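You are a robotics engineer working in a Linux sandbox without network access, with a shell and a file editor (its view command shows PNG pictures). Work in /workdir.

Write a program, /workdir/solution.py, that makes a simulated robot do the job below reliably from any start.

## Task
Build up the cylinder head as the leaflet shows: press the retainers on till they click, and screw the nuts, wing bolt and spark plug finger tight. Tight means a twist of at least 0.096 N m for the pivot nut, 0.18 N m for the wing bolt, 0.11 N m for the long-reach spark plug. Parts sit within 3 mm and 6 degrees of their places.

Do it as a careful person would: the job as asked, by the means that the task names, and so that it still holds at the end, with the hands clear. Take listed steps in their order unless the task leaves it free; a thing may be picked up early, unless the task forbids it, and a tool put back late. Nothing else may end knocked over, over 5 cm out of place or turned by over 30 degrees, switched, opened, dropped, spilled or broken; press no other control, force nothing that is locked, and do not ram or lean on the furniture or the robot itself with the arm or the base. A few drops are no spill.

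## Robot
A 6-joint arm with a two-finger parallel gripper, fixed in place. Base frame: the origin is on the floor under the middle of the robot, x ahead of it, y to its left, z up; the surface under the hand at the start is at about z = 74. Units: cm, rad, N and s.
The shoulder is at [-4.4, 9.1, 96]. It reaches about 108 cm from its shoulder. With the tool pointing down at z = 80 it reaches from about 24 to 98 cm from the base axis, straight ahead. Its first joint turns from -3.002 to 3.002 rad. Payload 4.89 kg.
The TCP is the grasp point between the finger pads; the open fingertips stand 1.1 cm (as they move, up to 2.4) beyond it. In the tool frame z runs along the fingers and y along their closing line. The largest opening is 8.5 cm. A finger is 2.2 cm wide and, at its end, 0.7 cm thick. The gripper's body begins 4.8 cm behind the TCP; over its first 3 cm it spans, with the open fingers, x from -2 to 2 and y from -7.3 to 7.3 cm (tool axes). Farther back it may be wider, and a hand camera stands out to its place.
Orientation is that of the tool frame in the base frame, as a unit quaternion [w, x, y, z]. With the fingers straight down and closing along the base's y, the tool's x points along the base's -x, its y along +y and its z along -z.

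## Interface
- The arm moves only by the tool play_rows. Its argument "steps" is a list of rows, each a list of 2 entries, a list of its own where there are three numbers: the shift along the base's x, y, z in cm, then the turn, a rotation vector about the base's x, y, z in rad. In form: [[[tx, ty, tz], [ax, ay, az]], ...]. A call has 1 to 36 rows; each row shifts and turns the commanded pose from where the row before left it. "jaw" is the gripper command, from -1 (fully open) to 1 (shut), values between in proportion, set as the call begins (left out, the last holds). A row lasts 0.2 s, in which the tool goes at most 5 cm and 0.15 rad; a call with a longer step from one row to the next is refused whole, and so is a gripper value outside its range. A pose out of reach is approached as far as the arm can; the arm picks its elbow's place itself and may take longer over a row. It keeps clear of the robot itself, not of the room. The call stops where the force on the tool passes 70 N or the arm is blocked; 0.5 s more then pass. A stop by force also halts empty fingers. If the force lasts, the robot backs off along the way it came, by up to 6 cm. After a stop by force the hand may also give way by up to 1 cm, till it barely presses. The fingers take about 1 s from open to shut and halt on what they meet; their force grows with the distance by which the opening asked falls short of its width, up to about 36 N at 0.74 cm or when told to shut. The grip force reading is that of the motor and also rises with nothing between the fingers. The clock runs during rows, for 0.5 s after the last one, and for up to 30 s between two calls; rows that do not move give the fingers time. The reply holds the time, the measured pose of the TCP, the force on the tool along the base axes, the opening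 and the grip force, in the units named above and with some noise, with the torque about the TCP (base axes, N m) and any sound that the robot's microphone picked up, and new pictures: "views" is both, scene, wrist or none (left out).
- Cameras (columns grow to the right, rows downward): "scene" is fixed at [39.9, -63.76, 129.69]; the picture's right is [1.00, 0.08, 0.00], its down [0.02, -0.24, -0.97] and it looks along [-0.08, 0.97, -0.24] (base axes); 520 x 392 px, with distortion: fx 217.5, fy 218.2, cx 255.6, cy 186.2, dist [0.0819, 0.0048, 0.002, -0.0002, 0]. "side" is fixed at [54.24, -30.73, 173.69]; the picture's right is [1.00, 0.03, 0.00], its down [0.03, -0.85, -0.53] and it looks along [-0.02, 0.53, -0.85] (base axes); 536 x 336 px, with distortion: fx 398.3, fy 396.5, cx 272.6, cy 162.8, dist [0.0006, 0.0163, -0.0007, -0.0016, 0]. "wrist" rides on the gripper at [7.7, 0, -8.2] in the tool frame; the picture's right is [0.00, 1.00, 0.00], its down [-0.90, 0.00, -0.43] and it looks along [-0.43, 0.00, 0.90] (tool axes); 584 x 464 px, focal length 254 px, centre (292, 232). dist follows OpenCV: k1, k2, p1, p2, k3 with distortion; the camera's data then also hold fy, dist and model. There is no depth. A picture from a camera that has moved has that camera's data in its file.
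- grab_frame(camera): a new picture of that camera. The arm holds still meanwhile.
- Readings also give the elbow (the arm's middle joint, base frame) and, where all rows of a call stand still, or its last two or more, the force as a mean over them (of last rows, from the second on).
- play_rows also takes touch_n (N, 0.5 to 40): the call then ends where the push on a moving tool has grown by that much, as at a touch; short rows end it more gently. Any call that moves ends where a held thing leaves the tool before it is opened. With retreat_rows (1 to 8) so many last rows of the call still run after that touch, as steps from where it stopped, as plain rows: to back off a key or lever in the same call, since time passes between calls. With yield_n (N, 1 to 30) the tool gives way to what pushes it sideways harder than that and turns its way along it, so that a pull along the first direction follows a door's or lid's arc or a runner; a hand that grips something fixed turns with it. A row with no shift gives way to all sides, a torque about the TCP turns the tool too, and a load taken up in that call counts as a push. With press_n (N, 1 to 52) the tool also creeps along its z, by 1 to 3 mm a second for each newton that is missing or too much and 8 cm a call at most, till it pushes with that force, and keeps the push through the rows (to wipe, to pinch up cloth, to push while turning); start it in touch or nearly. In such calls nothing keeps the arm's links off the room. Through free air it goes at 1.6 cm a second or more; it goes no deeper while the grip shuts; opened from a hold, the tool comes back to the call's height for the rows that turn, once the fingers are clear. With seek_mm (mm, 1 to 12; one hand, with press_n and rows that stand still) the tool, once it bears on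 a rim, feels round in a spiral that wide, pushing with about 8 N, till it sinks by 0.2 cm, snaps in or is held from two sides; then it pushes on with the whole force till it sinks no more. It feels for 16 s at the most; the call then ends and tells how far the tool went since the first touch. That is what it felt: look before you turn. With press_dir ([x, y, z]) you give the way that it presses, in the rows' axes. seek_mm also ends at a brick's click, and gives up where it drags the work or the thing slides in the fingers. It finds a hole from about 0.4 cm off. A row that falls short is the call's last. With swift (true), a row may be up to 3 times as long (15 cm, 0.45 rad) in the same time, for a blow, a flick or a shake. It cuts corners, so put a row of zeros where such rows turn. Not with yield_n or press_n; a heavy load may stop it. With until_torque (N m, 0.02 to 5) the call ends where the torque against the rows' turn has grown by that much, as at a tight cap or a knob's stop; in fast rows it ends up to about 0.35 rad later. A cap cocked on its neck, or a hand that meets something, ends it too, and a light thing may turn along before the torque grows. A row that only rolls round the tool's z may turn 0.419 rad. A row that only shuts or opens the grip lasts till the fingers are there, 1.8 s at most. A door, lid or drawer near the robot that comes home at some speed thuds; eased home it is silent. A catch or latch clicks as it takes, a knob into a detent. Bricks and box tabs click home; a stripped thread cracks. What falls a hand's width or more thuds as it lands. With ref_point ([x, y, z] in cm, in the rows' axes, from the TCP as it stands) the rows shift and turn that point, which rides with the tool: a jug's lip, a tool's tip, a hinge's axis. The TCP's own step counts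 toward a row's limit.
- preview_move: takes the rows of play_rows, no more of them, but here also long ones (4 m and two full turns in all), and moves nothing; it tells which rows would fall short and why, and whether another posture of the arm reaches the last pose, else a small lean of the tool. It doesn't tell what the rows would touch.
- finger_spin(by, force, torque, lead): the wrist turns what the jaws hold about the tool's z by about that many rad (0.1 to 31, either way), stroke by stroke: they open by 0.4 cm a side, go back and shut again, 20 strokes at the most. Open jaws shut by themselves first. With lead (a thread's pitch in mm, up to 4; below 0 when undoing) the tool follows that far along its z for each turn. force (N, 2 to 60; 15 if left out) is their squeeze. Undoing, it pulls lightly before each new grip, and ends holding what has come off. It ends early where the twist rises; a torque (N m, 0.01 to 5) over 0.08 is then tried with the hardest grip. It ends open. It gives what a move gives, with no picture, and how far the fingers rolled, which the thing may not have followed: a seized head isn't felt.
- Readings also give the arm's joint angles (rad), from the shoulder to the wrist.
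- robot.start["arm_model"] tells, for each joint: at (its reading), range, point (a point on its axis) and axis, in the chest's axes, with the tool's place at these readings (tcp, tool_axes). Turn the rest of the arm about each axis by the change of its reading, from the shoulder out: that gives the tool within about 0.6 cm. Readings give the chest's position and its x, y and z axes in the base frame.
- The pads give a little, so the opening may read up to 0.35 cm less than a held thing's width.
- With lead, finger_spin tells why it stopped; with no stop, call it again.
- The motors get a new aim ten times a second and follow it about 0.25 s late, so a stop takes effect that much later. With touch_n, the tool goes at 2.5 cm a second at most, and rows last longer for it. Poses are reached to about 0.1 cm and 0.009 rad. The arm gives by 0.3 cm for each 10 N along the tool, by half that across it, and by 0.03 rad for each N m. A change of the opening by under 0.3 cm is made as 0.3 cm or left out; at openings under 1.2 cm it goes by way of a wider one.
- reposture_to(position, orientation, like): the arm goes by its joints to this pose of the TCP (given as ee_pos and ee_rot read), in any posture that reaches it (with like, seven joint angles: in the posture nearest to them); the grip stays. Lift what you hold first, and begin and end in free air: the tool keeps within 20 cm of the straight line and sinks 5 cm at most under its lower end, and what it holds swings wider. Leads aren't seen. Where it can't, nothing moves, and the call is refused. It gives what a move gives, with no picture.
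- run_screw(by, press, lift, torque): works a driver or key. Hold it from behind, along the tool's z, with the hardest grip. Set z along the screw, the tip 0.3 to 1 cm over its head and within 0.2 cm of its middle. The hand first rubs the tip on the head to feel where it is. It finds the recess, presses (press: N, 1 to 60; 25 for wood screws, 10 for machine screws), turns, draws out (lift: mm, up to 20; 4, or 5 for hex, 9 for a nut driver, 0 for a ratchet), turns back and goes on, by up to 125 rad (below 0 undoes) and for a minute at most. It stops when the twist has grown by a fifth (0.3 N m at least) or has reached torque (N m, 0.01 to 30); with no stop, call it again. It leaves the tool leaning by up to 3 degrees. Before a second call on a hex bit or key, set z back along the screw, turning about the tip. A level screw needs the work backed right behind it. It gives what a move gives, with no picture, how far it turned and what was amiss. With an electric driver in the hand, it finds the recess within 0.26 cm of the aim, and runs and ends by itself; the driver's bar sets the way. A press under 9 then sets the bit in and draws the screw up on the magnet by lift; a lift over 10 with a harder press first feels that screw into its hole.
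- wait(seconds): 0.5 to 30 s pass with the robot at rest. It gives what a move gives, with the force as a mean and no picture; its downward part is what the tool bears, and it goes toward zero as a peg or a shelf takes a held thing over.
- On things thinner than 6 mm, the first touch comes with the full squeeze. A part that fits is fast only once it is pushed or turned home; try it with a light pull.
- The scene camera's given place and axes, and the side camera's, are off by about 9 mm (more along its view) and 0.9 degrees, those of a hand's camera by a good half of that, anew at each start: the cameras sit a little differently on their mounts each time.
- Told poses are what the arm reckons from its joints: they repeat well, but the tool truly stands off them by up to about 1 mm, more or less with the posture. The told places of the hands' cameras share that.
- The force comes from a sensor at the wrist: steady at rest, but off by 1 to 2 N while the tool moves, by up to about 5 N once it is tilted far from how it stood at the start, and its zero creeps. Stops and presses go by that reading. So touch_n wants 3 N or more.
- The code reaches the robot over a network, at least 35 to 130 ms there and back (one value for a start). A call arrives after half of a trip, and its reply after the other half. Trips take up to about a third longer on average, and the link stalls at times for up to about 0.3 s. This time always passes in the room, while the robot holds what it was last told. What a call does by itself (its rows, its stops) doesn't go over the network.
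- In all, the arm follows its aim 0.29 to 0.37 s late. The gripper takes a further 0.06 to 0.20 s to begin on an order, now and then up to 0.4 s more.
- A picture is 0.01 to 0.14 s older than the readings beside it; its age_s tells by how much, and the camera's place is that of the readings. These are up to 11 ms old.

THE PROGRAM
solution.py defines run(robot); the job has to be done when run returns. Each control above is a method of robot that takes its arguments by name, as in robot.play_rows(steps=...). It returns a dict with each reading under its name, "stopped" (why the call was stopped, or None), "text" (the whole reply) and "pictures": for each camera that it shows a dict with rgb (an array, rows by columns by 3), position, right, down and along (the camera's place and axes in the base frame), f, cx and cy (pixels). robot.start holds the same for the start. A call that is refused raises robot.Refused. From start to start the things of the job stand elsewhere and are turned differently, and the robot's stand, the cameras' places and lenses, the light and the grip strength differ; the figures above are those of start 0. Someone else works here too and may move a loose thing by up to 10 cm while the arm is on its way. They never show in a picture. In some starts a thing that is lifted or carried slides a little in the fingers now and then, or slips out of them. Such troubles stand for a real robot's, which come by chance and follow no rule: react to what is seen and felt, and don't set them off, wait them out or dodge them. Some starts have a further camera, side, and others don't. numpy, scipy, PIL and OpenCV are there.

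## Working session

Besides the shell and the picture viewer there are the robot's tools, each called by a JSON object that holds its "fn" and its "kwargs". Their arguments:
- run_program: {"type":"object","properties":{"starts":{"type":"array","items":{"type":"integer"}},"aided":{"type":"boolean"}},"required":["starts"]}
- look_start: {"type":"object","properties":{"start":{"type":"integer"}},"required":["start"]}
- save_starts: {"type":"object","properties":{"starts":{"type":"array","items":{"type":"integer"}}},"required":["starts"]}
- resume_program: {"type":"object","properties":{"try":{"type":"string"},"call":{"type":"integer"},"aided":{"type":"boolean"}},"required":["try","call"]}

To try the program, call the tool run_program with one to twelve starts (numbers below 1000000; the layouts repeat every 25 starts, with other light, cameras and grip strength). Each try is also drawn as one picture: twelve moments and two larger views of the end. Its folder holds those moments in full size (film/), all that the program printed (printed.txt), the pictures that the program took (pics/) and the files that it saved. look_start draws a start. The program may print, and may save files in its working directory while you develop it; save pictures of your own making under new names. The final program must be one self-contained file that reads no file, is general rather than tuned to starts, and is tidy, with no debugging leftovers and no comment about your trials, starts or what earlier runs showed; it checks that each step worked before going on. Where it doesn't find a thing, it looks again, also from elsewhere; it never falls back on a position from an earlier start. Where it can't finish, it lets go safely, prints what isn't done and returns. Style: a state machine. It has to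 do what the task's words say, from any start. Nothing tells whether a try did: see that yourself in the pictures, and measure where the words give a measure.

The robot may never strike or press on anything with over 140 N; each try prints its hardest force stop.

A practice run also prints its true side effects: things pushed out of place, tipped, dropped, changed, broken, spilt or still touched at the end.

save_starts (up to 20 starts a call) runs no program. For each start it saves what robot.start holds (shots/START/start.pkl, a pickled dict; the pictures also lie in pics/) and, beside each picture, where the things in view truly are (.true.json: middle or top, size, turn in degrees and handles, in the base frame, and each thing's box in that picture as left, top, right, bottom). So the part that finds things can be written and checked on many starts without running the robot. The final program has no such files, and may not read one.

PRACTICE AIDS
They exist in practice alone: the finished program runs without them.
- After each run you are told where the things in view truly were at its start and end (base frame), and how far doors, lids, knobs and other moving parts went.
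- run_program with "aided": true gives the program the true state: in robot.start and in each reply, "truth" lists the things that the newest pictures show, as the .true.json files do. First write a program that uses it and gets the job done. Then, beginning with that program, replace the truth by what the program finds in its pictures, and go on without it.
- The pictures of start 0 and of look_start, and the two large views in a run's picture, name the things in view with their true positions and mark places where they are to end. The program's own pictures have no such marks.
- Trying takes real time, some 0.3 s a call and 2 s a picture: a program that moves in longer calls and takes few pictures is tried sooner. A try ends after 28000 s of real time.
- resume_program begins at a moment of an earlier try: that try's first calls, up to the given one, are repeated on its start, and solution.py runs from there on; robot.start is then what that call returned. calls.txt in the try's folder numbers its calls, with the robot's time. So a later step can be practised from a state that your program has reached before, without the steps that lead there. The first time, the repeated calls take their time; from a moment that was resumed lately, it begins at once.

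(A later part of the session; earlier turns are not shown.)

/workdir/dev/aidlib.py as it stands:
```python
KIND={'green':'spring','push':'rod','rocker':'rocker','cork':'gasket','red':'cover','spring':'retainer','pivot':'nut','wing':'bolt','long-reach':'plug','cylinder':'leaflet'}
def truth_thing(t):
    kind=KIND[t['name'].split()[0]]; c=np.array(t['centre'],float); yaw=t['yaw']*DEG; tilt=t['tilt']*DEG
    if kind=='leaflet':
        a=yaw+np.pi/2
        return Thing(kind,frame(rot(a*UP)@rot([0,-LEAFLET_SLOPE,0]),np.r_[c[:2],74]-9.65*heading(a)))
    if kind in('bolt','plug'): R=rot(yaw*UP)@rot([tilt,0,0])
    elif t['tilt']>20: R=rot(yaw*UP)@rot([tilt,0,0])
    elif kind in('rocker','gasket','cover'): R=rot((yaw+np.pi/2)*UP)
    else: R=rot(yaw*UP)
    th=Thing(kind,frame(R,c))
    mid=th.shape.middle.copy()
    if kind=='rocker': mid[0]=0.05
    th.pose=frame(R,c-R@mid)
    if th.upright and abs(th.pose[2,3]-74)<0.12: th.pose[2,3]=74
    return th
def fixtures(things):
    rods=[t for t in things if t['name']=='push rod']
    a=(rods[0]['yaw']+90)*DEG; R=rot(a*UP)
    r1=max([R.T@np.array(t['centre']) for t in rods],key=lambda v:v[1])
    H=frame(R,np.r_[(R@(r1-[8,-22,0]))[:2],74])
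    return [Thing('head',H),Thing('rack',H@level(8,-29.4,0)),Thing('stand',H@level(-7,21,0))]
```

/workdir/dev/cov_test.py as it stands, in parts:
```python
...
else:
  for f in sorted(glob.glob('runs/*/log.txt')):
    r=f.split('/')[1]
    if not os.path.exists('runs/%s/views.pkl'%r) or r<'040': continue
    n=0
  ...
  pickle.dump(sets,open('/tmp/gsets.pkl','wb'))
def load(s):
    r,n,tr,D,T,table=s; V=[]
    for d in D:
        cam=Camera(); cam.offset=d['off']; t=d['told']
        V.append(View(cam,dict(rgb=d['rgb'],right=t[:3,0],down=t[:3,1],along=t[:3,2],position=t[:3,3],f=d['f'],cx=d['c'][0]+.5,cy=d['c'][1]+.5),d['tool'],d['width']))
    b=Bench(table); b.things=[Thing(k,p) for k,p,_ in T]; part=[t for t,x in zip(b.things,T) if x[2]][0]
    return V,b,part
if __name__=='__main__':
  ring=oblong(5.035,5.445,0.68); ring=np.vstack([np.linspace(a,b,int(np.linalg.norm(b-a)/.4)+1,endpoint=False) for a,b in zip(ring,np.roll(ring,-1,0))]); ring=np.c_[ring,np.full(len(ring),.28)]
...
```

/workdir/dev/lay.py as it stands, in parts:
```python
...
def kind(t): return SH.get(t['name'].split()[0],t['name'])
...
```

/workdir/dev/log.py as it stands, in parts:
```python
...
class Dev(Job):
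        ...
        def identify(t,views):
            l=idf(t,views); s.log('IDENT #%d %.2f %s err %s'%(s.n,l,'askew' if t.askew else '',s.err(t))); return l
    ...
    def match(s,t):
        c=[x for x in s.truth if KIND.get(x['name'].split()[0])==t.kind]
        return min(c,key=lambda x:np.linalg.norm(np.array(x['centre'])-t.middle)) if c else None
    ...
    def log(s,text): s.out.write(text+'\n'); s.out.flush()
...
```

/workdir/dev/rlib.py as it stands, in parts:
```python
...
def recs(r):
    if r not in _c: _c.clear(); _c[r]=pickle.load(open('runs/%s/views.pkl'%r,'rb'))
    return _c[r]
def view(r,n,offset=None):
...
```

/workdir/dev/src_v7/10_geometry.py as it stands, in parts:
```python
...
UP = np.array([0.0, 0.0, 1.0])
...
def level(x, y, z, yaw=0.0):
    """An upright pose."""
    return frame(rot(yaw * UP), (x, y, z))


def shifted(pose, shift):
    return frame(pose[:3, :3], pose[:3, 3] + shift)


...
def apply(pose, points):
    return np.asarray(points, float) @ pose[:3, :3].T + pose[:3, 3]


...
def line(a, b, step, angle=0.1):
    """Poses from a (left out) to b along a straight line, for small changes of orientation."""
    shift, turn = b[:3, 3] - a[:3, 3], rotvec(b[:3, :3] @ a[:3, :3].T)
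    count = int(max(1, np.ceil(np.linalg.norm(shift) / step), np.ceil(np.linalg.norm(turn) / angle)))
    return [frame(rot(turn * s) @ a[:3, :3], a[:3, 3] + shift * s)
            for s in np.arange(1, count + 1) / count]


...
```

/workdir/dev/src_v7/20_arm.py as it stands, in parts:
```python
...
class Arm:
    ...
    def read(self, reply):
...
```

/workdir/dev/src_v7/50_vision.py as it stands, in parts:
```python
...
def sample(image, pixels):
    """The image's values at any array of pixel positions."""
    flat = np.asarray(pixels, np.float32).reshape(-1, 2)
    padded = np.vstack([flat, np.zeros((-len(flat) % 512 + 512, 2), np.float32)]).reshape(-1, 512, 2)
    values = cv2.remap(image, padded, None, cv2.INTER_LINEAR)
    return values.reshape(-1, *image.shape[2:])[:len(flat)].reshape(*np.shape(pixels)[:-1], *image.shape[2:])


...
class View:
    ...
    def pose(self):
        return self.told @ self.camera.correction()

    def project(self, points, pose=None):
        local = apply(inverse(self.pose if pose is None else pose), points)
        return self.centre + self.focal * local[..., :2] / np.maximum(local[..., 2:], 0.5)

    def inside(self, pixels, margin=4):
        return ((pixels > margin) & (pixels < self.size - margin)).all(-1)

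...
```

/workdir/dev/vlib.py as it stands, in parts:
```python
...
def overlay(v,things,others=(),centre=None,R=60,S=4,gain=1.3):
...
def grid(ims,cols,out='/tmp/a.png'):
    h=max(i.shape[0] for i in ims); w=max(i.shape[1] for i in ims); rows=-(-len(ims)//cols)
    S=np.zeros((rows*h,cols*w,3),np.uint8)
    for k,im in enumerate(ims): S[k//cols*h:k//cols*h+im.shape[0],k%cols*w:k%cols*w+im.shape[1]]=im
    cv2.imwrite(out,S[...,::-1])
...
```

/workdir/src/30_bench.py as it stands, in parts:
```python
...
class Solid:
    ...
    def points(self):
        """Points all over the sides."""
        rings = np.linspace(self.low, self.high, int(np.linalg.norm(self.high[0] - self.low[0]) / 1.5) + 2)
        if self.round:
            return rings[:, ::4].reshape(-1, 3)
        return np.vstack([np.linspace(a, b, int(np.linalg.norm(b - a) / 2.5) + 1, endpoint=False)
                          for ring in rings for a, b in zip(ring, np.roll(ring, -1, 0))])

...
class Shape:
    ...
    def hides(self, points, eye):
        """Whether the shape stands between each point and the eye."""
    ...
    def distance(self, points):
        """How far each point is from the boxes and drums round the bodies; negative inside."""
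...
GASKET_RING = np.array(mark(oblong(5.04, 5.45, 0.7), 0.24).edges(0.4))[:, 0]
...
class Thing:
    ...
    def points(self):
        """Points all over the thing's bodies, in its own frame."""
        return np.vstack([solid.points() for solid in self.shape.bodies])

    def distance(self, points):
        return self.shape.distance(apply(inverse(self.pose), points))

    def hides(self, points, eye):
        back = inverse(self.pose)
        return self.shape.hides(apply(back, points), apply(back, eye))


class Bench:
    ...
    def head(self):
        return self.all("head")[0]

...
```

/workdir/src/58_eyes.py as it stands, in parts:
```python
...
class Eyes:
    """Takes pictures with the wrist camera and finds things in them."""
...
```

{"fn": "run_program", "kwargs": {"starts": [1175,1177,1179,1182,1187,1188,1194,1198], "aided": true}}

```text
start 1175: the program ran to its end; ended at 2923 s after 1116 calls; force stops 0; side effects: none; picture: runs/055_start1175/film.png
truly, at the start (base frame, cm): green valve spring middle [75.7, 4.5, 75.2], turned 123.0 degrees; push rod middle [75.0, 29.7, 79.2], turned -45.0 degrees; rocker arm middle [62.8, 48.8, 74.7], turned -51.0 degrees; green valve spring middle [35.9, 28.8, 75.2], turned -144.0 degrees; push rod middle [78.1, 26.5, 79.2], turned -45.0 degrees; rocker arm middle [68.6, 42.4, 74.7], turned 113.0 degrees; cork cover gasket middle [33.3, 50.0, 75.5], turned -46.0 degrees; red rocker cover middle [39.6, 67.1, 78.0], turned 28.0 degrees; spring retainer middle [66.8, 20.0, 74.5], turned -3.0 degrees; pivot nut middle [68.6, 26.3, 74.6], turned 177.0 degrees; spring retainer middle [65.8, 30.2, 74.5], turned -15.0 degrees; pivot nut middle [72.4, 22.2, 74.6], turned -101.0 degrees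; wing bolt middle [90.0, 22.8, 74.7], turned 177.0 degrees; long-reach spark plug middle [81.7, 6.2, 75.0], turned -138.0 degrees
truly, at the end (base frame, cm): green valve spring middle [53.7, 43.3, 85.2], turned -178.0 degrees; push rod middle [53.9, 36.1, 82.7], turned -13.0 degrees; rocker arm middle [55.5, 37.8, 88.3], turned -44.0 degrees; green valve spring middle [57.4, 39.6, 85.2], turned -147.0 degrees; push rod middle [50.1, 39.7, 82.7], turned -11.0 degrees; rocker arm middle [51.9, 41.4, 88.3], turned -44.0 degrees; cork cover gasket middle [53.7, 39.6, 84.1], turned 135.0 degrees; red rocker cover middle [53.7, 39.6, 88.3], turned -45.0 degrees; spring retainer middle [53.7, 43.3, 86.7], turned 12.0 degrees; pivot nut middle [55.6, 37.8, 89.6], turned -107.0 degrees; spring retainer middle [57.4, 39.6, 86.7], turned -116.0 degrees; pivot nut middle [51.9, 41.4, 89.6], turned 17.0 degrees; wing bolt middle [53.7, 39.6, 89.6], turned 62.0 degrees; long-reach spark plug middle [60.1, 33.2, 84.6], turned 165.0 degrees; cylinder head leaflet middle [76.7, 57.1, 87.3], turned -45.0 degrees
left 0 calls 1116 cpu 229 rss 383 |

start 1177: the program ran to its end; ended at 3441 s after 1280 calls; force stops 0; side effects: none; picture: runs/055_start1177/film.png
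truly, at the start (base frame, cm): green valve spring middle [79.4, -42.8, 75.2], turned 48.0 degrees; push rod middle [69.0, -27.0, 79.2], turned -90.0 degrees; rocker arm middle [45.3, -17.0, 74.7], turned 118.0 degrees; green valve spring middle [73.1, -4.9, 75.2], turned -130.0 degrees; push rod middle [69.0, -31.5, 79.2], turned -90.0 degrees; rocker arm middle [61.2, -24.1, 74.7], turned 93.0 degrees; cork cover gasket middle [54.0, 16.0, 75.5], turned -90.0 degrees; red rocker cover middle [76.7, 23.7, 78.0], turned 103.0 degrees; spring retainer middle [53.5, -22.0, 74.5], turned 133.0 degrees; pivot nut middle [51.0, -31.7, 74.6], turned -88.0 degrees; spring retainer middle [58.0, -38.1, 74.5], turned -149.0 degrees; pivot nut middle [36.8, -19.2, 74.6], turned 73.0 degrees; wing bolt middle [58.0, -59.2, 74.7], turned -139.0 degrees; long-reach spark plug middle [46.1, -45.9, 75.0], turned -77.0 degrees
truly, at the end (base frame, cm): green valve spring middle [63.6, -2.4, 85.2], turned 91.0 degrees; push rod middle [58.6, -7.6, 82.7], turned -79.0 degrees; rocker arm middle [61.0, -2.4, 88.3], turned -89.0 degrees; green valve spring middle [63.6, -7.6, 85.2], turned 157.0 degrees; push rod middle [58.6, -2.4, 82.7], turned -60.0 degrees; rocker arm middle [61.0, -7.6, 88.3], turned -89.0 degrees; cork cover gasket middle [60.9, -5.0, 84.1], turned -90.0 degrees; red rocker cover middle [61.0, -5.0, 88.3], turned 90.0 degrees; spring retainer middle [63.6, -7.6, 86.7], turned 86.0 degrees; pivot nut middle [61.0, -2.4, 89.6], turned -106.0 degrees; spring retainer middle [63.6, -2.4, 86.7], turned -134.0 degrees; pivot nut middle [61.0, -7.6, 89.6], turned 135.0 degrees; wing bolt middle [61.0, -5.0, 89.6], turned 95.0 degrees; long-reach spark plug middle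 [61.0, -14.0, 84.6], turned 120.0 degrees; cylinder head leaflet middle [88.5, -10.0, 87.3], turned -85.0 degrees
left 0 calls 1280 cpu 316 rss 391 |

start 1179: the program ran to its end; ended at 2850 s after 1116 calls; force stops 0; side effects: none; picture: runs/055_start1179/film.png
truly, at the start (base frame, cm): green valve spring middle [50.0, 64.5, 75.2], turned 147.0 degrees; push rod middle [64.3, 40.3, 79.2], turned -45.0 degrees; rocker arm middle [68.2, 21.9, 74.7], turned 65.0 degrees; green valve spring middle [59.9, 46.2, 75.2], turned 112.0 degrees; push rod middle [67.5, 37.1, 79.2], turned -45.0 degrees; rocker arm middle [41.3, 30.7, 74.7], turned -103.0 degrees; cork cover gasket middle [23.3, 60.1, 75.5], turned -45.0 degrees; red rocker cover middle [35.4, 69.7, 78.0], turned 25.0 degrees; spring retainer middle [51.9, 25.4, 74.5], turned -97.0 degrees; pivot nut middle [70.0, 14.6, 74.6], turned -90.0 degrees; spring retainer middle [62.6, 27.5, 74.5], turned -71.0 degrees; pivot nut middle [80.1, 41.9, 74.6], turned -135.0 degrees; wing bolt middle [55.4, 36.6, 74.7], turned 125.0 degrees; long-reach spark plug middle [66.6, 32.6, 75.0], turned 35.0 degrees
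truly, at the end (base frame, cm): green valve spring middle [46.8, 50.2, 85.2], turned 163.0 degrees; push rod middle [43.2, 46.7, 82.7], turned -30.0 degrees; rocker arm middle [41.2, 52.0, 88.3], turned -44.0 degrees; green valve spring middle [43.2, 53.9, 85.2], turned 157.0 degrees; push rod middle [39.6, 50.3, 82.7], turned -33.0 degrees; rocker arm middle [44.9, 48.3, 88.3], turned -44.0 degrees; cork cover gasket middle [43.2, 50.2, 84.1], turned 135.0 degrees; red rocker cover middle [43.1, 50.3, 88.3], turned -45.0 degrees; spring retainer middle [46.8, 50.2, 86.7], turned -81.0 degrees; pivot nut middle [41.3, 52.0, 89.6], turned -45.0 degrees; spring retainer middle [43.1, 53.9, 86.7], turned -60.0 degrees; pivot nut middle [45.0, 48.4, 89.6], turned -105.0 degrees; wing bolt middle [43.1, 50.2, 89.6], turned 53.0 degrees; long-reach spark plug middle [49.5, 43.8, 84.6], turned 180.0 degrees; cylinder head leaflet middle [65.7, 69.9, 87.3], turned -45.0 degrees
left 0 calls 1116 cpu 218 rss 363 |

start 1182: the program ran to its end; ended at 2305 s after 827 calls; force stops 0; side effects: none; picture: runs/055_start1182/film.png
truly, at the start (base frame, cm): green valve spring middle [60.2, 37.8, 75.2], turned -6.0 degrees; push rod middle [75.0, 43.8, 79.2], turned -45.0 degrees; rocker arm middle [60.8, 63.6, 74.7], turned 72.0 degrees; green valve spring middle [64.7, 42.4, 75.2], turned -140.0 degrees; push rod middle [78.1, 40.7, 79.2], turned -45.0 degrees; rocker arm middle [72.5, 27.8, 74.7], turned -108.0 degrees; cork cover gasket middle [33.8, 63.9, 75.5], turned -41.0 degrees; red rocker cover middle [47.6, 71.6, 78.0], turned 169.0 degrees; spring retainer middle [45.3, 45.5, 74.5], turned 33.0 degrees; pivot nut middle [76.9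, 54.7, 74.6], turned 174.0 degrees; spring retainer middle [70.5, 53.7, 74.5], turned -131.0 degrees; pivot nut middle [50.8, 41.2, 74.6], turned -9.0 degrees; wing bolt middle [53.7, 19.7, 74.7], turned -136.0 degrees; long-reach spark plug middle [55.9, 25.8, 75.0], turned 59.0 degrees
truly, at the end (base frame, cm): green valve spring middle [53.8, 57.5, 85.2], turned 9.0 degrees; push rod middle [53.9, 50.2, 82.7], turned -30.0 degrees; rocker arm middle [51.9, 55.6, 88.3], turned -40.0 degrees; green valve spring middle [57.5, 53.8, 85.2], turned 130.0 degrees; push rod middle [50.2, 53.9, 82.7], turned -33.0 degrees; rocker arm middle [55.5, 51.8, 88.3], turned -45.0 degrees; cork cover gasket middle [53.9, 51.9, 85.8], turned 133.0 degrees; red rocker cover middle [47.6, 71.6, 78.0], turned 169.0 degrees; spring retainer middle [57.4, 53.7, 86.7], turned 22.0 degrees; pivot nut middle [51.9, 55.6, 89.6], turned -93.0 degrees; spring retainer middle [53.7, 57.4, 86.7], turned -116.0 degrees; pivot nut middle [55.6, 51.9, 89.6], turned 82.0 degrees; wing bolt middle [53.7, 19.7, 74.7], turned -136.0 degrees; long-reach spark plug middle [55.9, 25.8, 75.0], turned 59.0 degrees; cylinder head leaflet middle [76.3, 73.4, 87.3], turned -45.0 degrees
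Not done, as the cover gasket cannot be taken where it is: cover gasket, rocker cover, wing bolt, spark plug
left 4 calls 827 cpu 209 rss 375 |

start 1187: the program ran to its end; ended at 3234 s after 1161 calls; force stops 0; side effects: none; picture: runs/055_start1187/film.png
truly, at the start (base frame, cm): green valve spring middle [70.6, 49.1, 75.2], turned 11.0 degrees; push rod middle [75.0, 36.8, 79.2], turned -45.0 degrees; rocker arm middle [82.2, 23.6, 74.7], turned 71.0 degrees; green valve spring middle [46.6, 39.3, 75.2], turned 139.0 degrees; push rod middle [78.1, 33.6, 79.2], turned -45.0 degrees; rocker arm middle [82.0, 12.1, 74.7], turned -3.0 degrees; cork cover gasket middle [34.2, 56.8, 75.5], turned -47.0 degrees; red rocker cover middle [38.4, 72.4, 78.0], turned 146.0 degrees; spring retainer middle [63.6, 53.5, 74.5], turned 115.0 degrees; pivot nut middle [77.5, 39.1, 74.6], turned -28.0 degrees; spring retainer middle [74.9, 5.2, 74.5], turned 16.0 degrees; pivot nut middle [85.5, 4.8, 74.6], turned 139.0 degrees; wing bolt middle [52.1, 24.0, 74.7], turned 90.0 degrees; long-reach spark plug middle [72.1, 23.6, 75.0], turned 14.0 degrees
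truly, at the end (base frame, cm): green valve spring middle [53.8, 50.3, 85.2], turned 25.0 degrees; push rod middle [53.8, 43.2, 82.7], turned -34.0 degrees; rocker arm middle [55.6, 44.9, 88.3], turned -49.0 degrees; green valve spring middle [57.4, 46.7, 85.2], turned 124.0 degrees; push rod middle [50.2, 46.8, 82.7], turned -34.0 degrees; rocker arm middle [51.9, 48.5, 88.3], turned -43.0 degrees; cork cover gasket middle [53.1, 47.2, 84.6], turned -45.0 degrees; red rocker cover middle [38.4, 72.4, 78.0], turned 146.0 degrees; spring retainer middle [57.4, 46.7, 86.7], turned 151.0 degrees; pivot nut middle [55.6, 44.8, 89.6], turned -120.0 degrees; spring retainer middle [53.7, 50.3, 86.7], turned 46.0 degrees; pivot nut middle [51.9, 48.5, 89.6], turned -180.0 degrees; wing bolt middle [52.1, 24.0, 74.7], turned 90.0 degrees; long-reach spark plug middle [72.1, 23.6, 75.0], turned 14.0 degrees; cylinder head leaflet middle [76.3, 66.4, 87.3], turned -45.0 degrees
Not done, as the fingers met something beside the cover gasket: cover gasket, rocker cover, wing bolt, spark plug
left 4 calls 1161 cpu 325 rss 389 |

start 1188: the program ran to its end; ended at 2971 s after 1160 calls; force stops 0; side effects: none; picture: runs/055_start1188/film.png
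truly, at the start (base frame, cm): green valve spring middle [73.9, 16.1, 75.2], turned 147.0 degrees; push rod middle [82.0, 29.7, 79.2], turned -45.0 degrees; rocker arm middle [61.7, 56.6, 74.7], turned 26.0 degrees; green valve spring middle [53.8, 18.7, 75.2], turned -151.0 degrees; push rod middle [85.2, 26.5, 79.2], turned -45.0 degrees; rocker arm middle [60.2, 12.8, 74.7], turned 12.0 degrees; cork cover gasket middle [41.0, 49.5, 75.5], turned -45.0 degrees; red rocker cover middle [47.2, 28.4, 78.0], turned -99.0 degrees; spring retainer middle [86.2, -0.6, 74.5], turned -100.0 degrees; pivot nut middle [91.6, 27.0, 74.6], turned 146.0 degrees; spring retainer middle [79.0, 5.0, 74.5], turned -25.0 degrees; pivot nut middle [85.7, 10.1, 74.6], turned -144.0 degrees; wing bolt middle [80.1, 39.2, 74.7], turned 1.0 degrees; long-reach spark plug middle [61.2, 22.8, 75.0], turned -172.0 degrees
truly, at the end (base frame, cm): green valve spring middle [60.8, 43.2, 85.2], turned -176.0 degrees; push rod middle [60.9, 36.0, 82.7], turned -16.0 degrees; rocker arm middle [62.6, 37.7, 88.3], turned -45.0 degrees; green valve spring middle [64.5, 39.5, 85.2], turned -106.0 degrees; push rod middle [57.3, 39.7, 82.7], turned -15.0 degrees; rocker arm middle [58.9, 41.4, 88.3], turned -42.0 degrees; cork cover gasket middle [60.7, 39.5, 84.1], turned 135.0 degrees; red rocker cover middle [60.9, 39.6, 88.3], turned -45.0 degrees; spring retainer middle [60.8, 43.3, 86.7], turned -70.0 degrees; pivot nut middle [62.6, 37.8, 89.6], turned -170.0 degrees; spring retainer middle [64.5, 39.6, 86.7], turned 5.0 degrees; pivot nut middle [59.0, 41.4, 89.6], turned -45.0 degrees; wing bolt middle [60.8, 39.6, 89.6], turned 54.0 degrees; long-reach spark plug middle [67.2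, 33.2, 84.6], turned 163.0 degrees; cylinder head leaflet middle [83.3, 59.3, 87.3], turned -45.0 degrees
left 0 calls 1160 cpu 208 rss 374 |

start 1194: the program ran to its end; ended at 2963 s after 1111 calls; force stops 0; side effects: none; picture: runs/055_start1194/film.png
truly, at the start (base frame, cm): green valve spring middle [68.6, -0.1, 75.2], turned -51.0 degrees; push rod middle [82.0, 29.7, 79.2], turned -45.0 degrees; rocker arm middle [48.1, 33.0, 74.7], turned -29.0 degrees; green valve spring middle [95.7, 23.9, 75.2], turned -167.0 degrees; push rod middle [85.2, 26.5, 79.2], turned -45.0 degrees; rocker arm middle [76.4, 21.5, 74.7], turned -154.0 degrees; cork cover gasket middle [40.7, 50.4, 75.5], turned -42.0 degrees; red rocker cover middle [53.7, 60.3, 78.0], turned -115.0 degrees; spring retainer middle [82.8, 9.8, 74.5], turned 120.0 degrees; pivot nut middle [91.4, 29.2, 74.6], turned -15.0 degrees; spring retainer middle [81.0, 17.0, 74.5], turned -59.0 degrees; pivot nut middle [68.9, 52.1, 74.6], turned 24.0 degrees; wing bolt middle [58.5, 10.8, 74.7], turned 42.0 degrees; long-reach spark plug middle [88.8, 14.0, 75.0], turned -130.0 degrees
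truly, at the end (base frame, cm): green valve spring middle [60.8, 43.2, 85.2], turned 9.0 degrees; push rod middle [60.9, 36.1, 82.7], turned -15.0 degrees; rocker arm middle [62.6, 37.7, 88.3], turned -44.0 degrees; green valve spring middle [64.4, 39.6, 85.2], turned 29.0 degrees; push rod middle [57.3, 39.7, 82.7], turned -15.0 degrees; rocker arm middle [58.9, 41.4, 88.3], turned -46.0 degrees; cork cover gasket middle [60.8, 39.5, 84.1], turned -45.0 degrees; red rocker cover middle [60.8, 39.6, 88.3], turned 135.0 degrees; spring retainer middle [60.8, 43.3, 86.7], turned 149.0 degrees; pivot nut middle [59.0, 41.4, 89.6], turned 74.0 degrees; spring retainer middle [64.5, 39.6, 86.7], turned -42.0 degrees; pivot nut middle [62.7, 37.8, 89.6], turned 131.0 degrees; wing bolt middle [60.8, 39.6, 89.6], turned 54.0 degrees; long-reach spark plug middle [67.2, 33.2, 84.6], turned 179.0 degrees; cylinder head leaflet middle [83.6, 58.5, 87.3], turned -45.0 degrees
left 0 calls 1111 cpu 233 rss 383 |

start 1198: the program ran to its end; ended at 4114 s after 1514 calls; force stops 0; side effects: none; picture: runs/055_start1198/film.png
truly, at the start (base frame, cm): green valve spring middle [54.4, -58.4, 75.2], turned 120.0 degrees; push rod middle [69.0, -37.0, 79.2], turned -90.0 degrees; rocker arm middle [79.4, -54.2, 74.7], turned -78.0 degrees; green valve spring middle [59.0, -34.9, 75.2], turned 164.0 degrees; push rod middle [69.0, -41.5, 79.2], turned -90.0 degrees; rocker arm middle [53.8, -49.9, 74.7], turned -101.0 degrees; cork cover gasket middle [53.8, 5.7, 75.5], turned -84.0 degrees; red rocker cover middle [71.6, 11.4, 78.0], turned 24.0 degrees; spring retainer middle [53.4, -39.9, 74.5], turned -64.0 degrees; pivot nut middle [66.2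, -31.0, 74.6], turned -132.0 degrees; spring retainer middle [41.2, -51.5, 74.5], turned 126.0 degrees; pivot nut middle [77.3, -27.5, 74.6], turned -65.0 degrees; wing bolt middle [44.8, -35.0, 74.7], turned -16.0 degrees; long-reach spark plug middle [73.1, -43.0, 75.0], turned -25.0 degrees
truly, at the end (base frame, cm): green valve spring middle [63.5, -12.3, 85.2], turned 180.0 degrees; push rod middle [58.6, -17.5, 82.7], turned -60.0 degrees; rocker arm middle [61.0, -12.4, 88.3], turned -91.0 degrees; green valve spring middle [63.6, -17.5, 85.2], turned 166.0 degrees; push rod middle [58.6, -12.3, 82.7], turned 150.0 degrees; rocker arm middle [60.9, -17.5, 88.3], turned -89.0 degrees; cork cover gasket middle [61.0, -14.9, 84.1], turned -90.0 degrees; red rocker cover middle [60.9, -15.0, 88.3], turned -90.0 degrees; spring retainer middle [63.6, -17.6, 86.7], turned 163.0 degrees; pivot nut middle [61.0, -17.6, 89.6], turned -119.0 degrees; spring retainer middle [63.6, -12.4, 86.7], turned 153.0 degrees; pivot nut middle [61.0, -12.4, 89.6], turned -60.0 degrees; wing bolt middle [61.0, -15.0, 89.6], turned 70.0 degrees; long-reach spark plug middle [61.0, -24.0, 84.6], turned 119.0 degrees; cylinder head leaflet middle [90.9, -17.0, 87.3], turned -90.0 degrees
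left 0 calls 1514 cpu 432 rss 405 |
```

```bash
cd /workdir; for r in 1182 1187; do echo == $r; awk '/^DROP/{s=""} /^(DROP|NOTE|IDENT|ASKEW|INSP|PLAN|STOCK)/{s=s"\n"$0} END{print s}' runs/055_start$r/log.txt | cut -c1-110 | awk '{k=$0; gsub(/[-0-9.#]/,"",k); if(c[k]++<(k~/PLAN/?40:3)) print}' | sed 's/ cpu.*//; s/PLAN gasket -> //' | uniq | tr '\n' '|'; echo; done; grep -c Traceback runs/055*/log.txt
```

```text
== 1182
|DROP gasket 38/40 from (-0.03,0.04,18.00) lands [('(-1.20,-1.22,11.85)', 25)]|NOTE put(gasket): dropped|INSP gasket like 0.00 off(0.00,0.00,0.00) rot(0.00,0.00,0.00) err (-0.01,1.71,-1.64) tilt 0/25 truth [53.8, 52|NOTE search gasket|ASKEW 0.56 err (-0.30,0.46,-1.41) tilt 170/25|IDENT #668 0.56 askew err (0.23,0.19,-0.68) tilt 17/25|table hold 6 tilt 15 open 2.3 cost 4.0|table hold 6 tilt 15 open 2.3 cost 4.2|table hold 6 tilt 15 open 2.3 cost 3.8|NOTE fetch(gasket): the fingers met something beside the cover gasket|IDENT #685 0.58 askew err (0.82,0.42,-3.87) tilt 12/25|NOTE fetch(gasket): the cover gasket cannot be taken where it is|IDENT #695 0.60 askew err (0.10,0.40,-3.18) tilt 14/25|table hold 5 tilt 12 open 1.2 cost 6.7|table hold 11 tilt 12 open 1.2 cost 8.0|NOTE fetch(gasket): the fingers met something beside the cover gasket|table hold 11 tilt 17 open 1.2 cost 9.5|table hold 11 tilt 26 open 1.2 cost 10.2|table hold 6 tilt 24 open 1.2 cost 7.8|NOTE fetch(gasket): the fingers met something beside the cover gasket|NOTE fetch(gasket): the cover gasket cannot be taken where it is|table hold 7 tilt 41 open 1.2 cost 11.7|table hold 11 tilt 15 open 1.2 cost 12.3|table hold 11 tilt 15 open 1.2 cost 12.4|
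== 1187
|DROP gasket 16/17 from (0.01,0.03,18.04) lands [('(-0.06,0.83,10.65)', 5)]|NOTE put(gasket): dropped|INSP gasket like 0.00 off(0.00,0.00,0.00) rot(0.00,0.00,0.00) err (0.63,-0.54,-0.44) tilt 0/5 truth [53.1, 47.|NOTE search gasket|ASKEW 0.78 err (0.00,-0.03,-0.03) tilt 5/5|IDENT #951 0.81  err (0.00,-0.05,0.00) tilt 0/5|table hold 0 tilt 0 open 1.2 cost 4.6|NOTE fetch(gasket): the fingers met something beside the cover gasket|IDENT #966 0.80  err (0.01,-0.04,-0.01) tilt 0/5|table hold 0 tilt 0 open 1.2 cost 4.7|NOTE fetch(gasket): the fingers met something beside the cover gasket|IDENT #981 0.80  err (0.02,-0.03,-0.01) tilt 0/5|table hold 0 tilt 12 open 1.2 cost 6.1|table hold 0 tilt 12 open 1.2 cost 6.2|NOTE fetch(gasket): the fingers met something beside the cover gasket|IDENT #996 0.79 askew err (0.03,-0.03,0.01) tilt 5/5|table hold 0 tilt 12 open 1.2 cost 4.8|IDENT #1011 0.80 askew err (0.03,-0.03,-0.00) tilt 5/5|table hold 8 tilt 24 open 1.2 cost 7.3|IDENT #1027 0.81 askew err (0.02,-0.02,0.01) tilt 5/5|table hold 8 tilt 24 open 1.2 cost 7.3|table hold 8 tilt 12 open 1.2 cost 7.3|table hold 8 tilt 12 open 1.2 cost 7.4|table hold 5 tilt 0 open 1.2 cost 7.0|table hold 5 tilt 0 open 1.2 cost 7.1|table hold 9 tilt 12 open 1.2 cost 7.4|table hold 0 tilt 0 open 1.2 cost 7.6|table hold 0 tilt 0 open 1.2 cost 7.7|table hold 8 tilt 12 open 1.2 cost 7.3|table hold 9 tilt 12 open 1.2 cost 7.4|table hold 9 tilt 12 open 1.2 cost 7.8|table hold 0 tilt 12 open 1.2 cost 7.5|table hold 5 tilt 12 open 1.2 cost 7.4|NOTE fetch(gasket): the fingers did not close on the cover gasket|table hold 4 tilt 36 open 1.2 cost 7.8|table hold 0 tilt 24 open 1.2 cost 7.7|
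runs/055_start1175/log.txt:0
runs/055_start1177/log.txt:0
runs/055_start1179/log.txt:0
runs/055_start1182/log.txt:0
runs/055_start1187/log.txt:0
runs/055_start1188/log.txt:0
runs/055_start1194/log.txt:0
runs/055_start1198/log.txt:0
```

```bash
cd /workdir; grep IDENT runs/055_start1182/log.txt | tail -16 | cut -c1-80; cat > /tmp/t.py <<'E'
exec(open('dev/rlib.py').read())
r='055_start1182'
N=[d['n'] for d in recs(r) if 660<d['n']<=668]; print(N)
ims=[]
for n in N:
    v=view(r,n); w=view(r,[d['n'] for d in recs(r) if d['n']>668][0]); ims.append(overlay(v,[w.part],w.things,w.part.middle,150,2,1.15))
grid(ims,2)
E
python /tmp/t.py
```

```text
IDENT #584 0.75  err (0.04,-0.06,0.07) tilt 0/0
IDENT #609 0.85  err (0.04,0.00,0.07) tilt 0/0
IDENT #668 0.56 askew err (0.23,0.19,-0.68) tilt 17/25
IDENT #685 0.58 askew err (0.82,0.42,-3.87) tilt 12/25
IDENT #695 0.60 askew err (0.10,0.40,-3.18) tilt 14/25
IDENT #709 0.69 askew err (-0.17,1.13,-3.52) tilt 19/25
IDENT #725 0.68 askew err (-0.22,1.24,-4.46) tilt 9/25
IDENT #735 0.70 askew err (-0.21,1.08,-4.82) tilt 13/25
IDENT #745 0.71 askew err (-0.42,1.00,-4.15) tilt 24/25
IDENT #760 0.75 askew err (-0.27,1.03,-3.74) tilt 20/25
IDENT #774 0.73 askew err (-0.22,1.04,-3.57) tilt 18/25
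IDENT #784 0.73 askew err (-0.22,1.03,-3.57) tilt 18/25
IDENT #794 0.75 askew err (-0.24,1.05,-3.59) tilt 19/25
IDENT #804 0.74 askew err (-0.22,1.04,-3.57) tilt 18/25
IDENT #814 0.74 askew err (-0.22,1.05,-3.57) tilt 18/25
IDENT #824 0.73 askew err (-0.23,1.05,-3.55) tilt 18/25
[662, 664, 666, 668]
```

View /tmp/a.png

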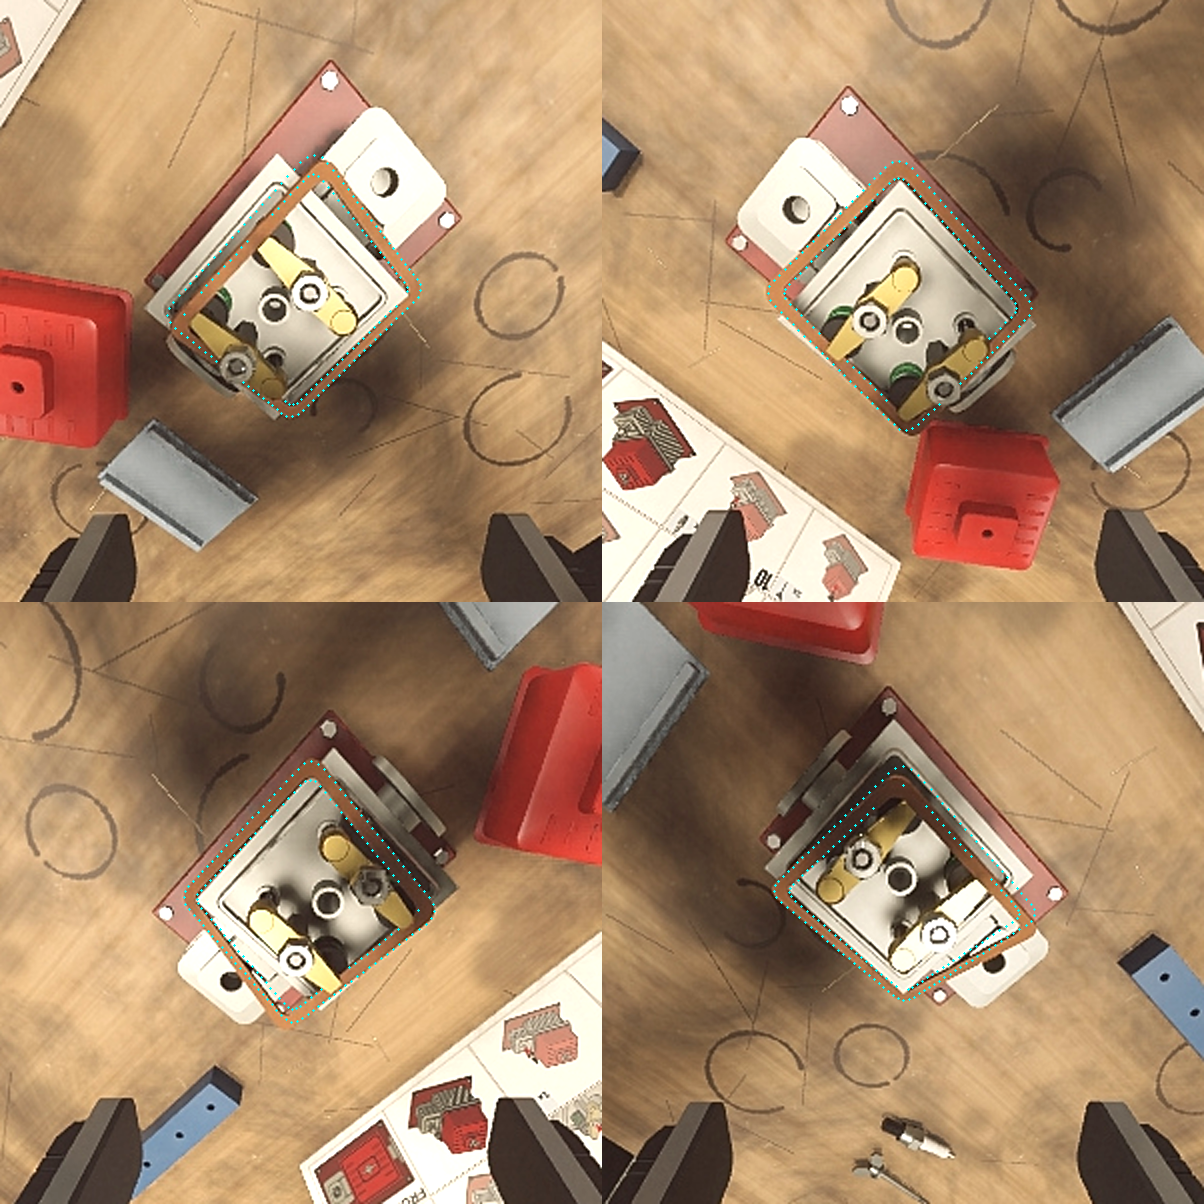

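```bash
cd /workdir; cat > dev/big_test.py <<'E'
exec(open('dev/rlib.py').read())
import re
if os.path.exists('/tmp/bsets.pkl'): sets=pickle.load(open('/tmp/bsets.pkl','rb'))
else:
  sets=[]
  for f in sorted(glob.glob('runs/*/log.txt')):
    r=f.split('/')[1]
    if not os.path.exists('runs/%s/views.pkl'%r) or r<'040': continue
    last=None
    for l in open(f):
        if l.startswith('=='): kind=l.split()[3] if len(l.split())>3 else ''; n0=int(l.split()[2][1:])
        m=re.match(r'IDENT #(\d+)',l)
        if m and kind in('gasket','cover'):
            R=[d for d in recs(r) if n0<d['n']<=int(m[1])]
            if not R: continue
            T=[t for d in R for t in d['truth'] if KIND.get(t['name'].split()[0])==kind]
            if not T or T[-1]['tilt']%90<2 and T[-1]['centre'][2]<80: continue
            if last is not None and np.linalg.norm(np.subtract(T[-1]['centre'],last))<.15: continue
            last=T[-1]['centre']; V=[view(r,d['n']) for d in R]
            sets.append((r,int(m[1]),T[-1],[dict(rgb=v.rgb,told=v.told,tool=v.tool,off=v.camera.offset,f=v.focal,c=v.centre,width=v.width) for v in V],[(t.kind,t.pose,t is V[0].part) for t in V[0].things],V[0].table))
  pickle.dump(sets,open('/tmp/bsets.pkl','wb'))
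exec('def load'+open('dev/cov_test.py').read().split('def load')[1].split('if __name__')[0])
k0,k1=map(int,sys.argv[1:3])
for s in sets[k0::k1]:
    V,b,part=load(s); E=Eyes(None,b); part.askew=True; T=s[2]; e0=np.linalg.norm(part.middle-T['centre']); t0=time.time()
    sc=E.identify(part,V); e=np.linalg.norm(part.middle-T['centre']); d=b.distance(apply(part.pose,part.points()),[part])
    print('%s #%d %s z%.1f t%d: start %.1f -> %.2f tilt %.0f sc %.2f room %.1f deep %.2f %.0fs %s'%(s[0][:3]+s[0][9:],s[1],part.kind[0],T['centre'][2],T['tilt'],e0,e,np.degrees(np.arccos(part.pose[2,2])),sc,d.min(),(d<-.6).mean(),time.time()-t0,'BAD'*int(e>.35)),flush=True)
E
python dev/big_test.py 0 1000 >/dev/null; export OMP_NUM_THREADS=1; (python dev/big_test.py 0 2 > /tmp/a.txt & python dev/big_test.py 1 2 > /tmp/b.txt; wait); sort /tmp/a.txt /tmp/b.txt
```

```text
041703 #962 c z78.3 t2: start 0.2 -> 0.21 tilt 0 sc 0.84 room 0.1 deep 0.00 2s 
041708 #1040 g z74.9 t7: start 0.1 -> 0.04 tilt 7 sc 0.83 room -0.6 deep 0.02 2s 
042809 #1145 g z74.9 t8: start 0.6 -> 0.08 tilt 8 sc 0.84 room -0.0 deep 0.00 1s 
042809 #1368 c z79.1 t93: start 1.0 -> 0.12 tilt 93 sc 0.80 room 3.3 deep 0.00 2s 
042809 #1502 c z79.1 t93: start 0.1 -> 0.14 tilt 92 sc 0.81 room 3.1 deep 0.00 2s 
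045909 #532 c z79.1 t93: start 0.5 -> 0.12 tilt 92 sc 0.79 room 3.5 deep 0.00 2s 
045912 #510 c z89.5 t40: start 0.2 -> 0.21 tilt 40 sc 0.67 room 0.2 deep 0.00 7s 
0481019 #521 g z84.6 t5: start 0.3 -> 0.20 tilt 0 sc 0.80 room 0.2 deep 0.00 3s 
0501063 #618 g z80.2 t69: start 0.1 -> 0.06 tilt 69 sc 0.63 room -0.1 deep 0.00 4s 
0501063 #637 g z80.2 t69: start 0.2 -> 0.09 tilt 69 sc 0.69 room -0.1 deep 0.00 4s 
0501063 #656 g z80.2 t69: start 0.7 -> 0.06 tilt 69 sc 0.65 room -0.1 deep 0.00 4s 
0501063 #675 g z80.2 t69: start 0.6 -> 0.06 tilt 69 sc 0.66 room -0.1 deep 0.00 4s 
0511100 #127 g z80.0 t53: start 0.2 -> 0.18 tilt 51 sc 0.66 room 0.0 deep 0.00 3s 
0511102 #123 g z75.1 t171: start 15.9 -> 16.70 tilt 0 sc 0.32 room -1.1 deep 0.25 1s BAD
0511107 #144 g z83.5 t47: start 0.1 -> 0.06 tilt 47 sc 0.74 room 0.3 deep 0.00 2s 
0511113 #140 g z82.3 t56: start 0.1 -> 0.21 tilt 56 sc 0.74 room -0.4 deep 0.00 2s 
0511117 #124 g z75.5 t165: start 0.3 -> 0.01 tilt 14 sc 0.66 room -0.5 deep 0.00 2s 
0531125 #572 g z84.9 t7: start 0.1 -> 0.16 tilt 7 sc 0.76 room -0.0 deep 0.00 3s 
0531125 #645 g z79.9 t68: start 0.2 -> 6.53 tilt 0 sc 0.49 room -0.3 deep 0.00 1s BAD
0531125 #662 g z79.4 t67: start 6.1 -> 6.09 tilt 0 sc 0.56 room -0.3 deep 0.00 1s BAD
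0531125 #674 g z79.4 t70: start 6.9 -> 6.46 tilt 0 sc 0.45 room -0.3 deep 0.00 1s BAD
0531129 #531 g z74.6 t175: start 0.2 -> 0.05 tilt 0 sc 0.85 room -0.1 deep 0.00 2s 
0531131 #549 g z79.4 t67: start 0.1 -> 6.14 tilt nan sc 0.46 room -0.3 deep 0.00 1s BAD
0531131 #561 g z79.4 t67: start 7.6 -> 9.64 tilt 0 sc 0.38 room -1.1 deep 0.36 1s BAD
0531131 #744 g z85.8 t24: start 2.4 -> 2.72 tilt 12 sc 0.64 room -0.6 deep 0.00 2s BAD
0531133 #518 g z78.4 t49: start 1.0 -> 4.71 tilt 0 sc 0.59 room -0.3 deep 0.00 3s BAD
0531133 #594 g z74.6 t3: start 0.1 -> 0.04 tilt 0 sc 0.82 room -0.1 deep 0.00 1s 
0531133 #610 g z74.6 t3: start 0.4 -> 0.06 tilt 0 sc 0.83 room -0.2 deep 0.00 3s 
0531133 #626 g z74.6 t3: start 0.6 -> 0.09 tilt 0 sc 0.83 room -0.1 deep 0.00 3s 
0531133 #684 g z86.8 t31: start 2.1 -> 0.12 tilt 30 sc 0.77 room 0.1 deep 0.00 3s 
0531135 #522 g z74.9 t8: start 0.1 -> 0.06 tilt 7 sc 0.86 room -0.6 deep 0.00 1s 
0531135 #595 g z75.1 t9: start 0.1 -> 0.09 tilt 9 sc 0.84 room 0.2 deep 0.00 1s 
0531135 #727 g z85.8 t155: start 1.6 -> 0.14 tilt 25 sc 0.76 room 0.0 deep 0.00 2s 
0531136 #535 g z74.9 t6: start 0.1 -> 0.09 tilt 6 sc 0.85 room -0.6 deep 0.01 1s 
0531136 #613 g z75.2 t10: start 0.1 -> 0.06 tilt 11 sc 0.83 room 0.2 deep 0.00 2s 
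0531136 #691 g z74.6 t3: start 0.1 -> 0.05 tilt 0 sc 0.84 room -0.1 deep 0.00 2s 
0531139 #634 g z85.0 t7: start 0.1 -> 0.04 tilt 7 sc 0.74 room 0.1 deep 0.00 3s 
0541150 #134 g z84.9 t7: start 0.0 -> 0.04 tilt 6 sc 0.76 room 0.2 deep 0.00 2s 
0541150 #218 g z84.0 t33: start 0.2 -> 0.08 tilt 33 sc 0.73 room 0.1 deep 0.00 2s 
0541150 #268 g z85.6 t24: start 0.3 -> 1.37 tilt 20 sc 0.43 room -0.6 deep 0.01 2s BAD
0541152 #133 g z85.0 t8: start 0.2 -> 0.18 tilt 7 sc 0.77 room 0.1 deep 0.00 2s 
0541152 #231 g z84.6 t6: start 0.2 -> 0.15 tilt 0 sc 0.77 room 0.1 deep 0.00 2s 
0541152 #330 g z84.7 t18: start 0.2 -> 0.12 tilt 16 sc 0.77 room 0.2 deep 0.00 3s 
0541154 #136 g z84.1 t31: start 0.2 -> 3.37 tilt 30 sc 0.54 room -1.9 deep 0.24 2s BAD
0541157 #132 g z84.7 t9: start 0.7 -> 0.12 tilt 8 sc 0.76 room -0.0 deep 0.00 3s 
0541157 #231 g z84.6 t6: start 0.1 -> 0.09 tilt 5 sc 0.77 room 0.0 deep 0.00 2s 
0541157 #312 g z84.6 t6: start 0.1 -> 0.14 tilt 6 sc 0.79 room 0.1 deep 0.00 3s 
0541162 #132 g z84.7 t10: start 0.1 -> 0.17 tilt 10 sc 0.72 room 0.2 deep 0.00 3s 
0541163 #133 g z84.9 t7: start 0.1 -> 0.07 tilt 6 sc 0.77 room 0.3 deep 0.00 2s 
0541173 #143 g z84.5 t6: start 0.3 -> 0.10 tilt 6 sc 0.78 room -0.0 deep 0.00 2s 
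0541173 #225 g z84.2 t21: start 0.3 -> 0.07 tilt 21 sc 0.78 room 0.2 deep 0.00 2s 
0551175 #563 g z75.1 t7: start 0.1 -> 0.09 tilt 7 sc 0.85 room -0.5 deep 0.00 2s 
0551175 #638 g z74.9 t7: start 0.1 -> 0.07 tilt 7 sc 0.83 room -0.0 deep 0.00 2s 
0551175 #720 g z84.9 t7: start 0.1 -> 0.13 tilt 6 sc 0.79 room 0.2 deep 0.00 3s 
0551175 #736 g z84.9 t7: start 0.6 -> 0.14 tilt 7 sc 0.77 room 0.2 deep 0.00 3s 
0551177 #638 g z85.0 t7: start 0.1 -> 0.08 tilt 6 sc 0.77 room -0.0 deep 0.00 3s 
0551177 #889 g z78.6 t51: start 0.0 -> 5.02 tilt 0 sc 0.55 room -0.3 deep 0.00 1s BAD
0551177 #937 g z78.2 t50: start 0.1 -> 0.05 tilt 50 sc 0.61 room 0.0 deep 0.00 2s 
0551179 #531 g z84.9 t7: start 0.1 -> 0.08 tilt 6 sc 0.74 room 0.1 deep 0.00 3s 
0551179 #642 g z85.0 t0: start 0.0 -> 0.05 tilt nan sc 0.73 room 0.4 deep 0.00 3s 
0551179 #690 g z85.9 t17: start 0.1 -> 0.14 tilt 17 sc 0.73 room 0.1 deep 0.00 4s 
0551179 #773 g z85.9 t22: start 0.1 -> 0.12 tilt 22 sc 0.76 room 0.0 deep 0.00 3s 
0551182 #584 g z85.0 t0: start 0.3 -> 0.10 tilt 0 sc 0.75 room 0.6 deep 0.00 2s 
0551182 #668 g z85.8 t25: start 1.5 -> 0.73 tilt 18 sc 0.56 room -0.1 deep 0.00 3s BAD
0551182 #709 g z85.8 t25: start 3.4 -> 3.71 tilt 19 sc 0.68 room -1.1 deep 0.18 2s BAD
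0551187 #730 g z85.8 t25: start 0.2 -> 0.07 tilt 24 sc 0.74 room -0.0 deep 0.00 3s 
0551187 #803 g z74.6 t4: start 0.1 -> 0.08 tilt 0 sc 0.85 room -0.2 deep 0.00 2s 
0551187 #851 g z74.6 t4: start 0.3 -> 0.05 tilt 0 sc 0.83 room -0.2 deep 0.00 3s 
0551187 #867 g z74.6 t3: start 0.3 -> 0.06 tilt 0 sc 0.83 room -0.2 deep 0.00 3s 
0551187 #951 g z84.6 t5: start 0.0 -> 0.05 tilt 0 sc 0.79 room 0.1 deep 0.00 3s 
0551188 #633 g z85.8 t25: start 0.6 -> 0.06 tilt 25 sc 0.80 room 0.0 deep 0.00 3s 
0551188 #716 g z85.7 t26: start 0.6 -> 0.12 tilt 25 sc 0.78 room 0.0 deep 0.00 3s 
0551188 #800 g z85.9 t19: start 1.3 -> 0.06 tilt 18 sc 0.78 room -0.0 deep 0.00 3s 
0551194 #544 g z85.0 t7: start 0.1 -> 0.11 tilt 6 sc 0.77 room 0.1 deep 0.00 3s 
0551194 #685 g z85.9 t20: start 0.8 -> 0.95 tilt 0 sc 0.53 room 0.2 deep 0.00 2s BAD
0551194 #796 g z85.0 t7: start 0.1 -> 0.08 tilt 7 sc 0.77 room -0.0 deep 0.00 3s 
0551198 #1008 g z84.8 t13: start 0.3 -> 0.14 tilt 13 sc 0.77 room 0.0 deep 0.00 3s 
0551198 #1092 g z86.2 t14: start 0.1 -> 0.08 tilt 13 sc 0.75 room -0.1 deep 0.00 3s 
0551198 #724 g z85.0 t7: start 0.2 -> 0.22 tilt 6 sc 0.79 room 0.2 deep 0.00 3s 
0551198 #789 g z84.9 t7: start 0.5 -> 0.07 tilt 7 sc 0.78 room 0.2 deep 0.00 3s 
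0551198 #962 g z85.0 t7: start 0.2 -> 0.16 tilt 7 sc 0.76 room 0.1 deep 0.00 3s /workdir/dev/big_test.py:27: RuntimeWarning: invalid value encountered in arccos
  print('%s #%d %s z%.1f t%d: start %.1f -> %.2f tilt %.0f sc %.2f room %.1f deep %.2f %.0fs %s'%(s[0][:3]+s[0][9:],s[1],part.kind[0],T['centre'][2],T['tilt'],e0,e,np.degrees(np.arccos(part.pose[2,2])),sc,d.min(),(d<-.6).mean(),time.time()-t0,'BAD'*int(e>.35)),flush=True)
/workdir/dev/big_test.py:27: RuntimeWarning: invalid value encountered in arccos
  print('%s #%d %s z%.1f t%d: start %.1f -> %.2f tilt %.0f sc %.2f room %.1f deep %.2f %.0fs %s'%(s[0][:3]+s[0][9:],s[1],part.kind[0],T['centre'][2],T['tilt'],e0,e,np.degrees(np.arccos(part.pose[2,2])),sc,d.min(),(d<-.6).mean(),time.time()-t0,'BAD'*int(e>.35)),flush=True)
```

```bash
cd /workdir; cat > /tmp/t.py <<'E'
exec(open('dev/rlib.py').read())
exec('def load'+open('dev/cov_test.py').read().split('def load')[1].split('if __name__')[0])
sets=[s for s in pickle.load(open('/tmp/gsets.pkl','rb')) if ' 84.1]' in s[2]]
def hues(part,V,b):
    ring=apply(part.pose,GASKET_RING); H=[]
    for v in V:
        P=ring[v.inside(v.project(ring))]
        for o in [v.gripper,*b.things]:
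            if o is not part: P=P[~o.hides(P,v.pose[:3,3])]
        l=np.log(sample(v.rgb,v.project(P))+4.); H.append(l[:,::2]-l[:,1:2]-v.usual[:2])
    return np.vstack(H)
G=[];T=[]
for s in sets:
    V,b,part=load(s); part.pose=shifted(part.pose,(b.table+10.03-part.pose[2,3])*UP); G.append(hues(part,V,b))
    part.pose=b.head.pose@level(-15,0,0); T.append(hues(part,V,b))
A=[]
for s in pickle.load(open('/tmp/bsets.pkl','rb')):
    V,b,part=load(s)
    if part.kind=='gasket' and np.linalg.norm(part.middle-s[2]['centre'])<.2: A.append(hues(part,V,b))
im=np.zeros((600,600,3),np.uint8)
for k,X in enumerate((G,T,A)):
    X=np.vstack(X); h=np.histogram2d(X[:,1],X[:,0],100,[[-.5,.5],[-.4,.6]])[0]; im[...,k]=cv2.resize((255*(h/h.max())**.4).astype(np.uint8),(600,600),interpolation=0)
    print(np.percentile(X,[2,10,50,90,98],axis=0).T)
for c,r in (((.2,-.1),.14),((.22,-.1),.16),((.24,-.12),.19),((.25,-.12),.21)):
    print(c,r,[np.percentile([(np.linalg.norm(x-c,axis=1)<r).mean() for x in X if len(x)],[0,10,50,90,100]) for X in (G,T,A)])
for x in np.arange(-.4,.6,.1): cv2.line(im,(int((x+.4)*600),0),(int((x+.4)*600),600),(60,60,60)); cv2.line(im,(0,int((x+.4)*600)),(600,int((x+.4)*600)),(60,60,60))
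cv2.imwrite('/tmp/a.png',im[...,::-1])
E
python /tmp/t.py
```

```text
[[ 0.09  0.15  0.19  0.22  0.25]
 [-0.18 -0.14 -0.08  0.02  0.08]]
[[-0.04 -0.02  0.02  0.07  0.14]
 [-0.09 -0.05  0.    0.08  0.13]]
[[ 0.12  0.16  0.19  0.23  0.25]
 [-0.19 -0.16 -0.11 -0.03  0.05]]
(0.2, -0.1) 0.14 [array([0.75, 0.82, 0.91, 0.97, 1.  ]), array([0.01, 0.02, 0.03, 0.11, 0.18]), array([0.84, 0.89, 0.98, 1.  , 1.  ])]
(0.22, -0.1) 0.16 [array([0.8 , 0.86, 0.94, 0.98, 1.  ]), array([0.01, 0.02, 0.04, 0.11, 0.18]), array([0.84, 0.92, 0.98, 1.  , 1.  ])]
(0.24, -0.12) 0.19 [array([0.81, 0.87, 0.95, 0.98, 1.  ]), array([0.01, 0.02, 0.05, 0.13, 0.2 ]), array([0.84, 0.93, 0.99, 1.  , 1.  ])]
(0.25, -0.12) 0.21 [array([0.86, 0.89, 0.96, 0.99, 1.  ]), array([0.02, 0.04, 0.08, 0.16, 0.29]), array([0.85, 0.96, 0.99, 1.  , 1.  ])]
```

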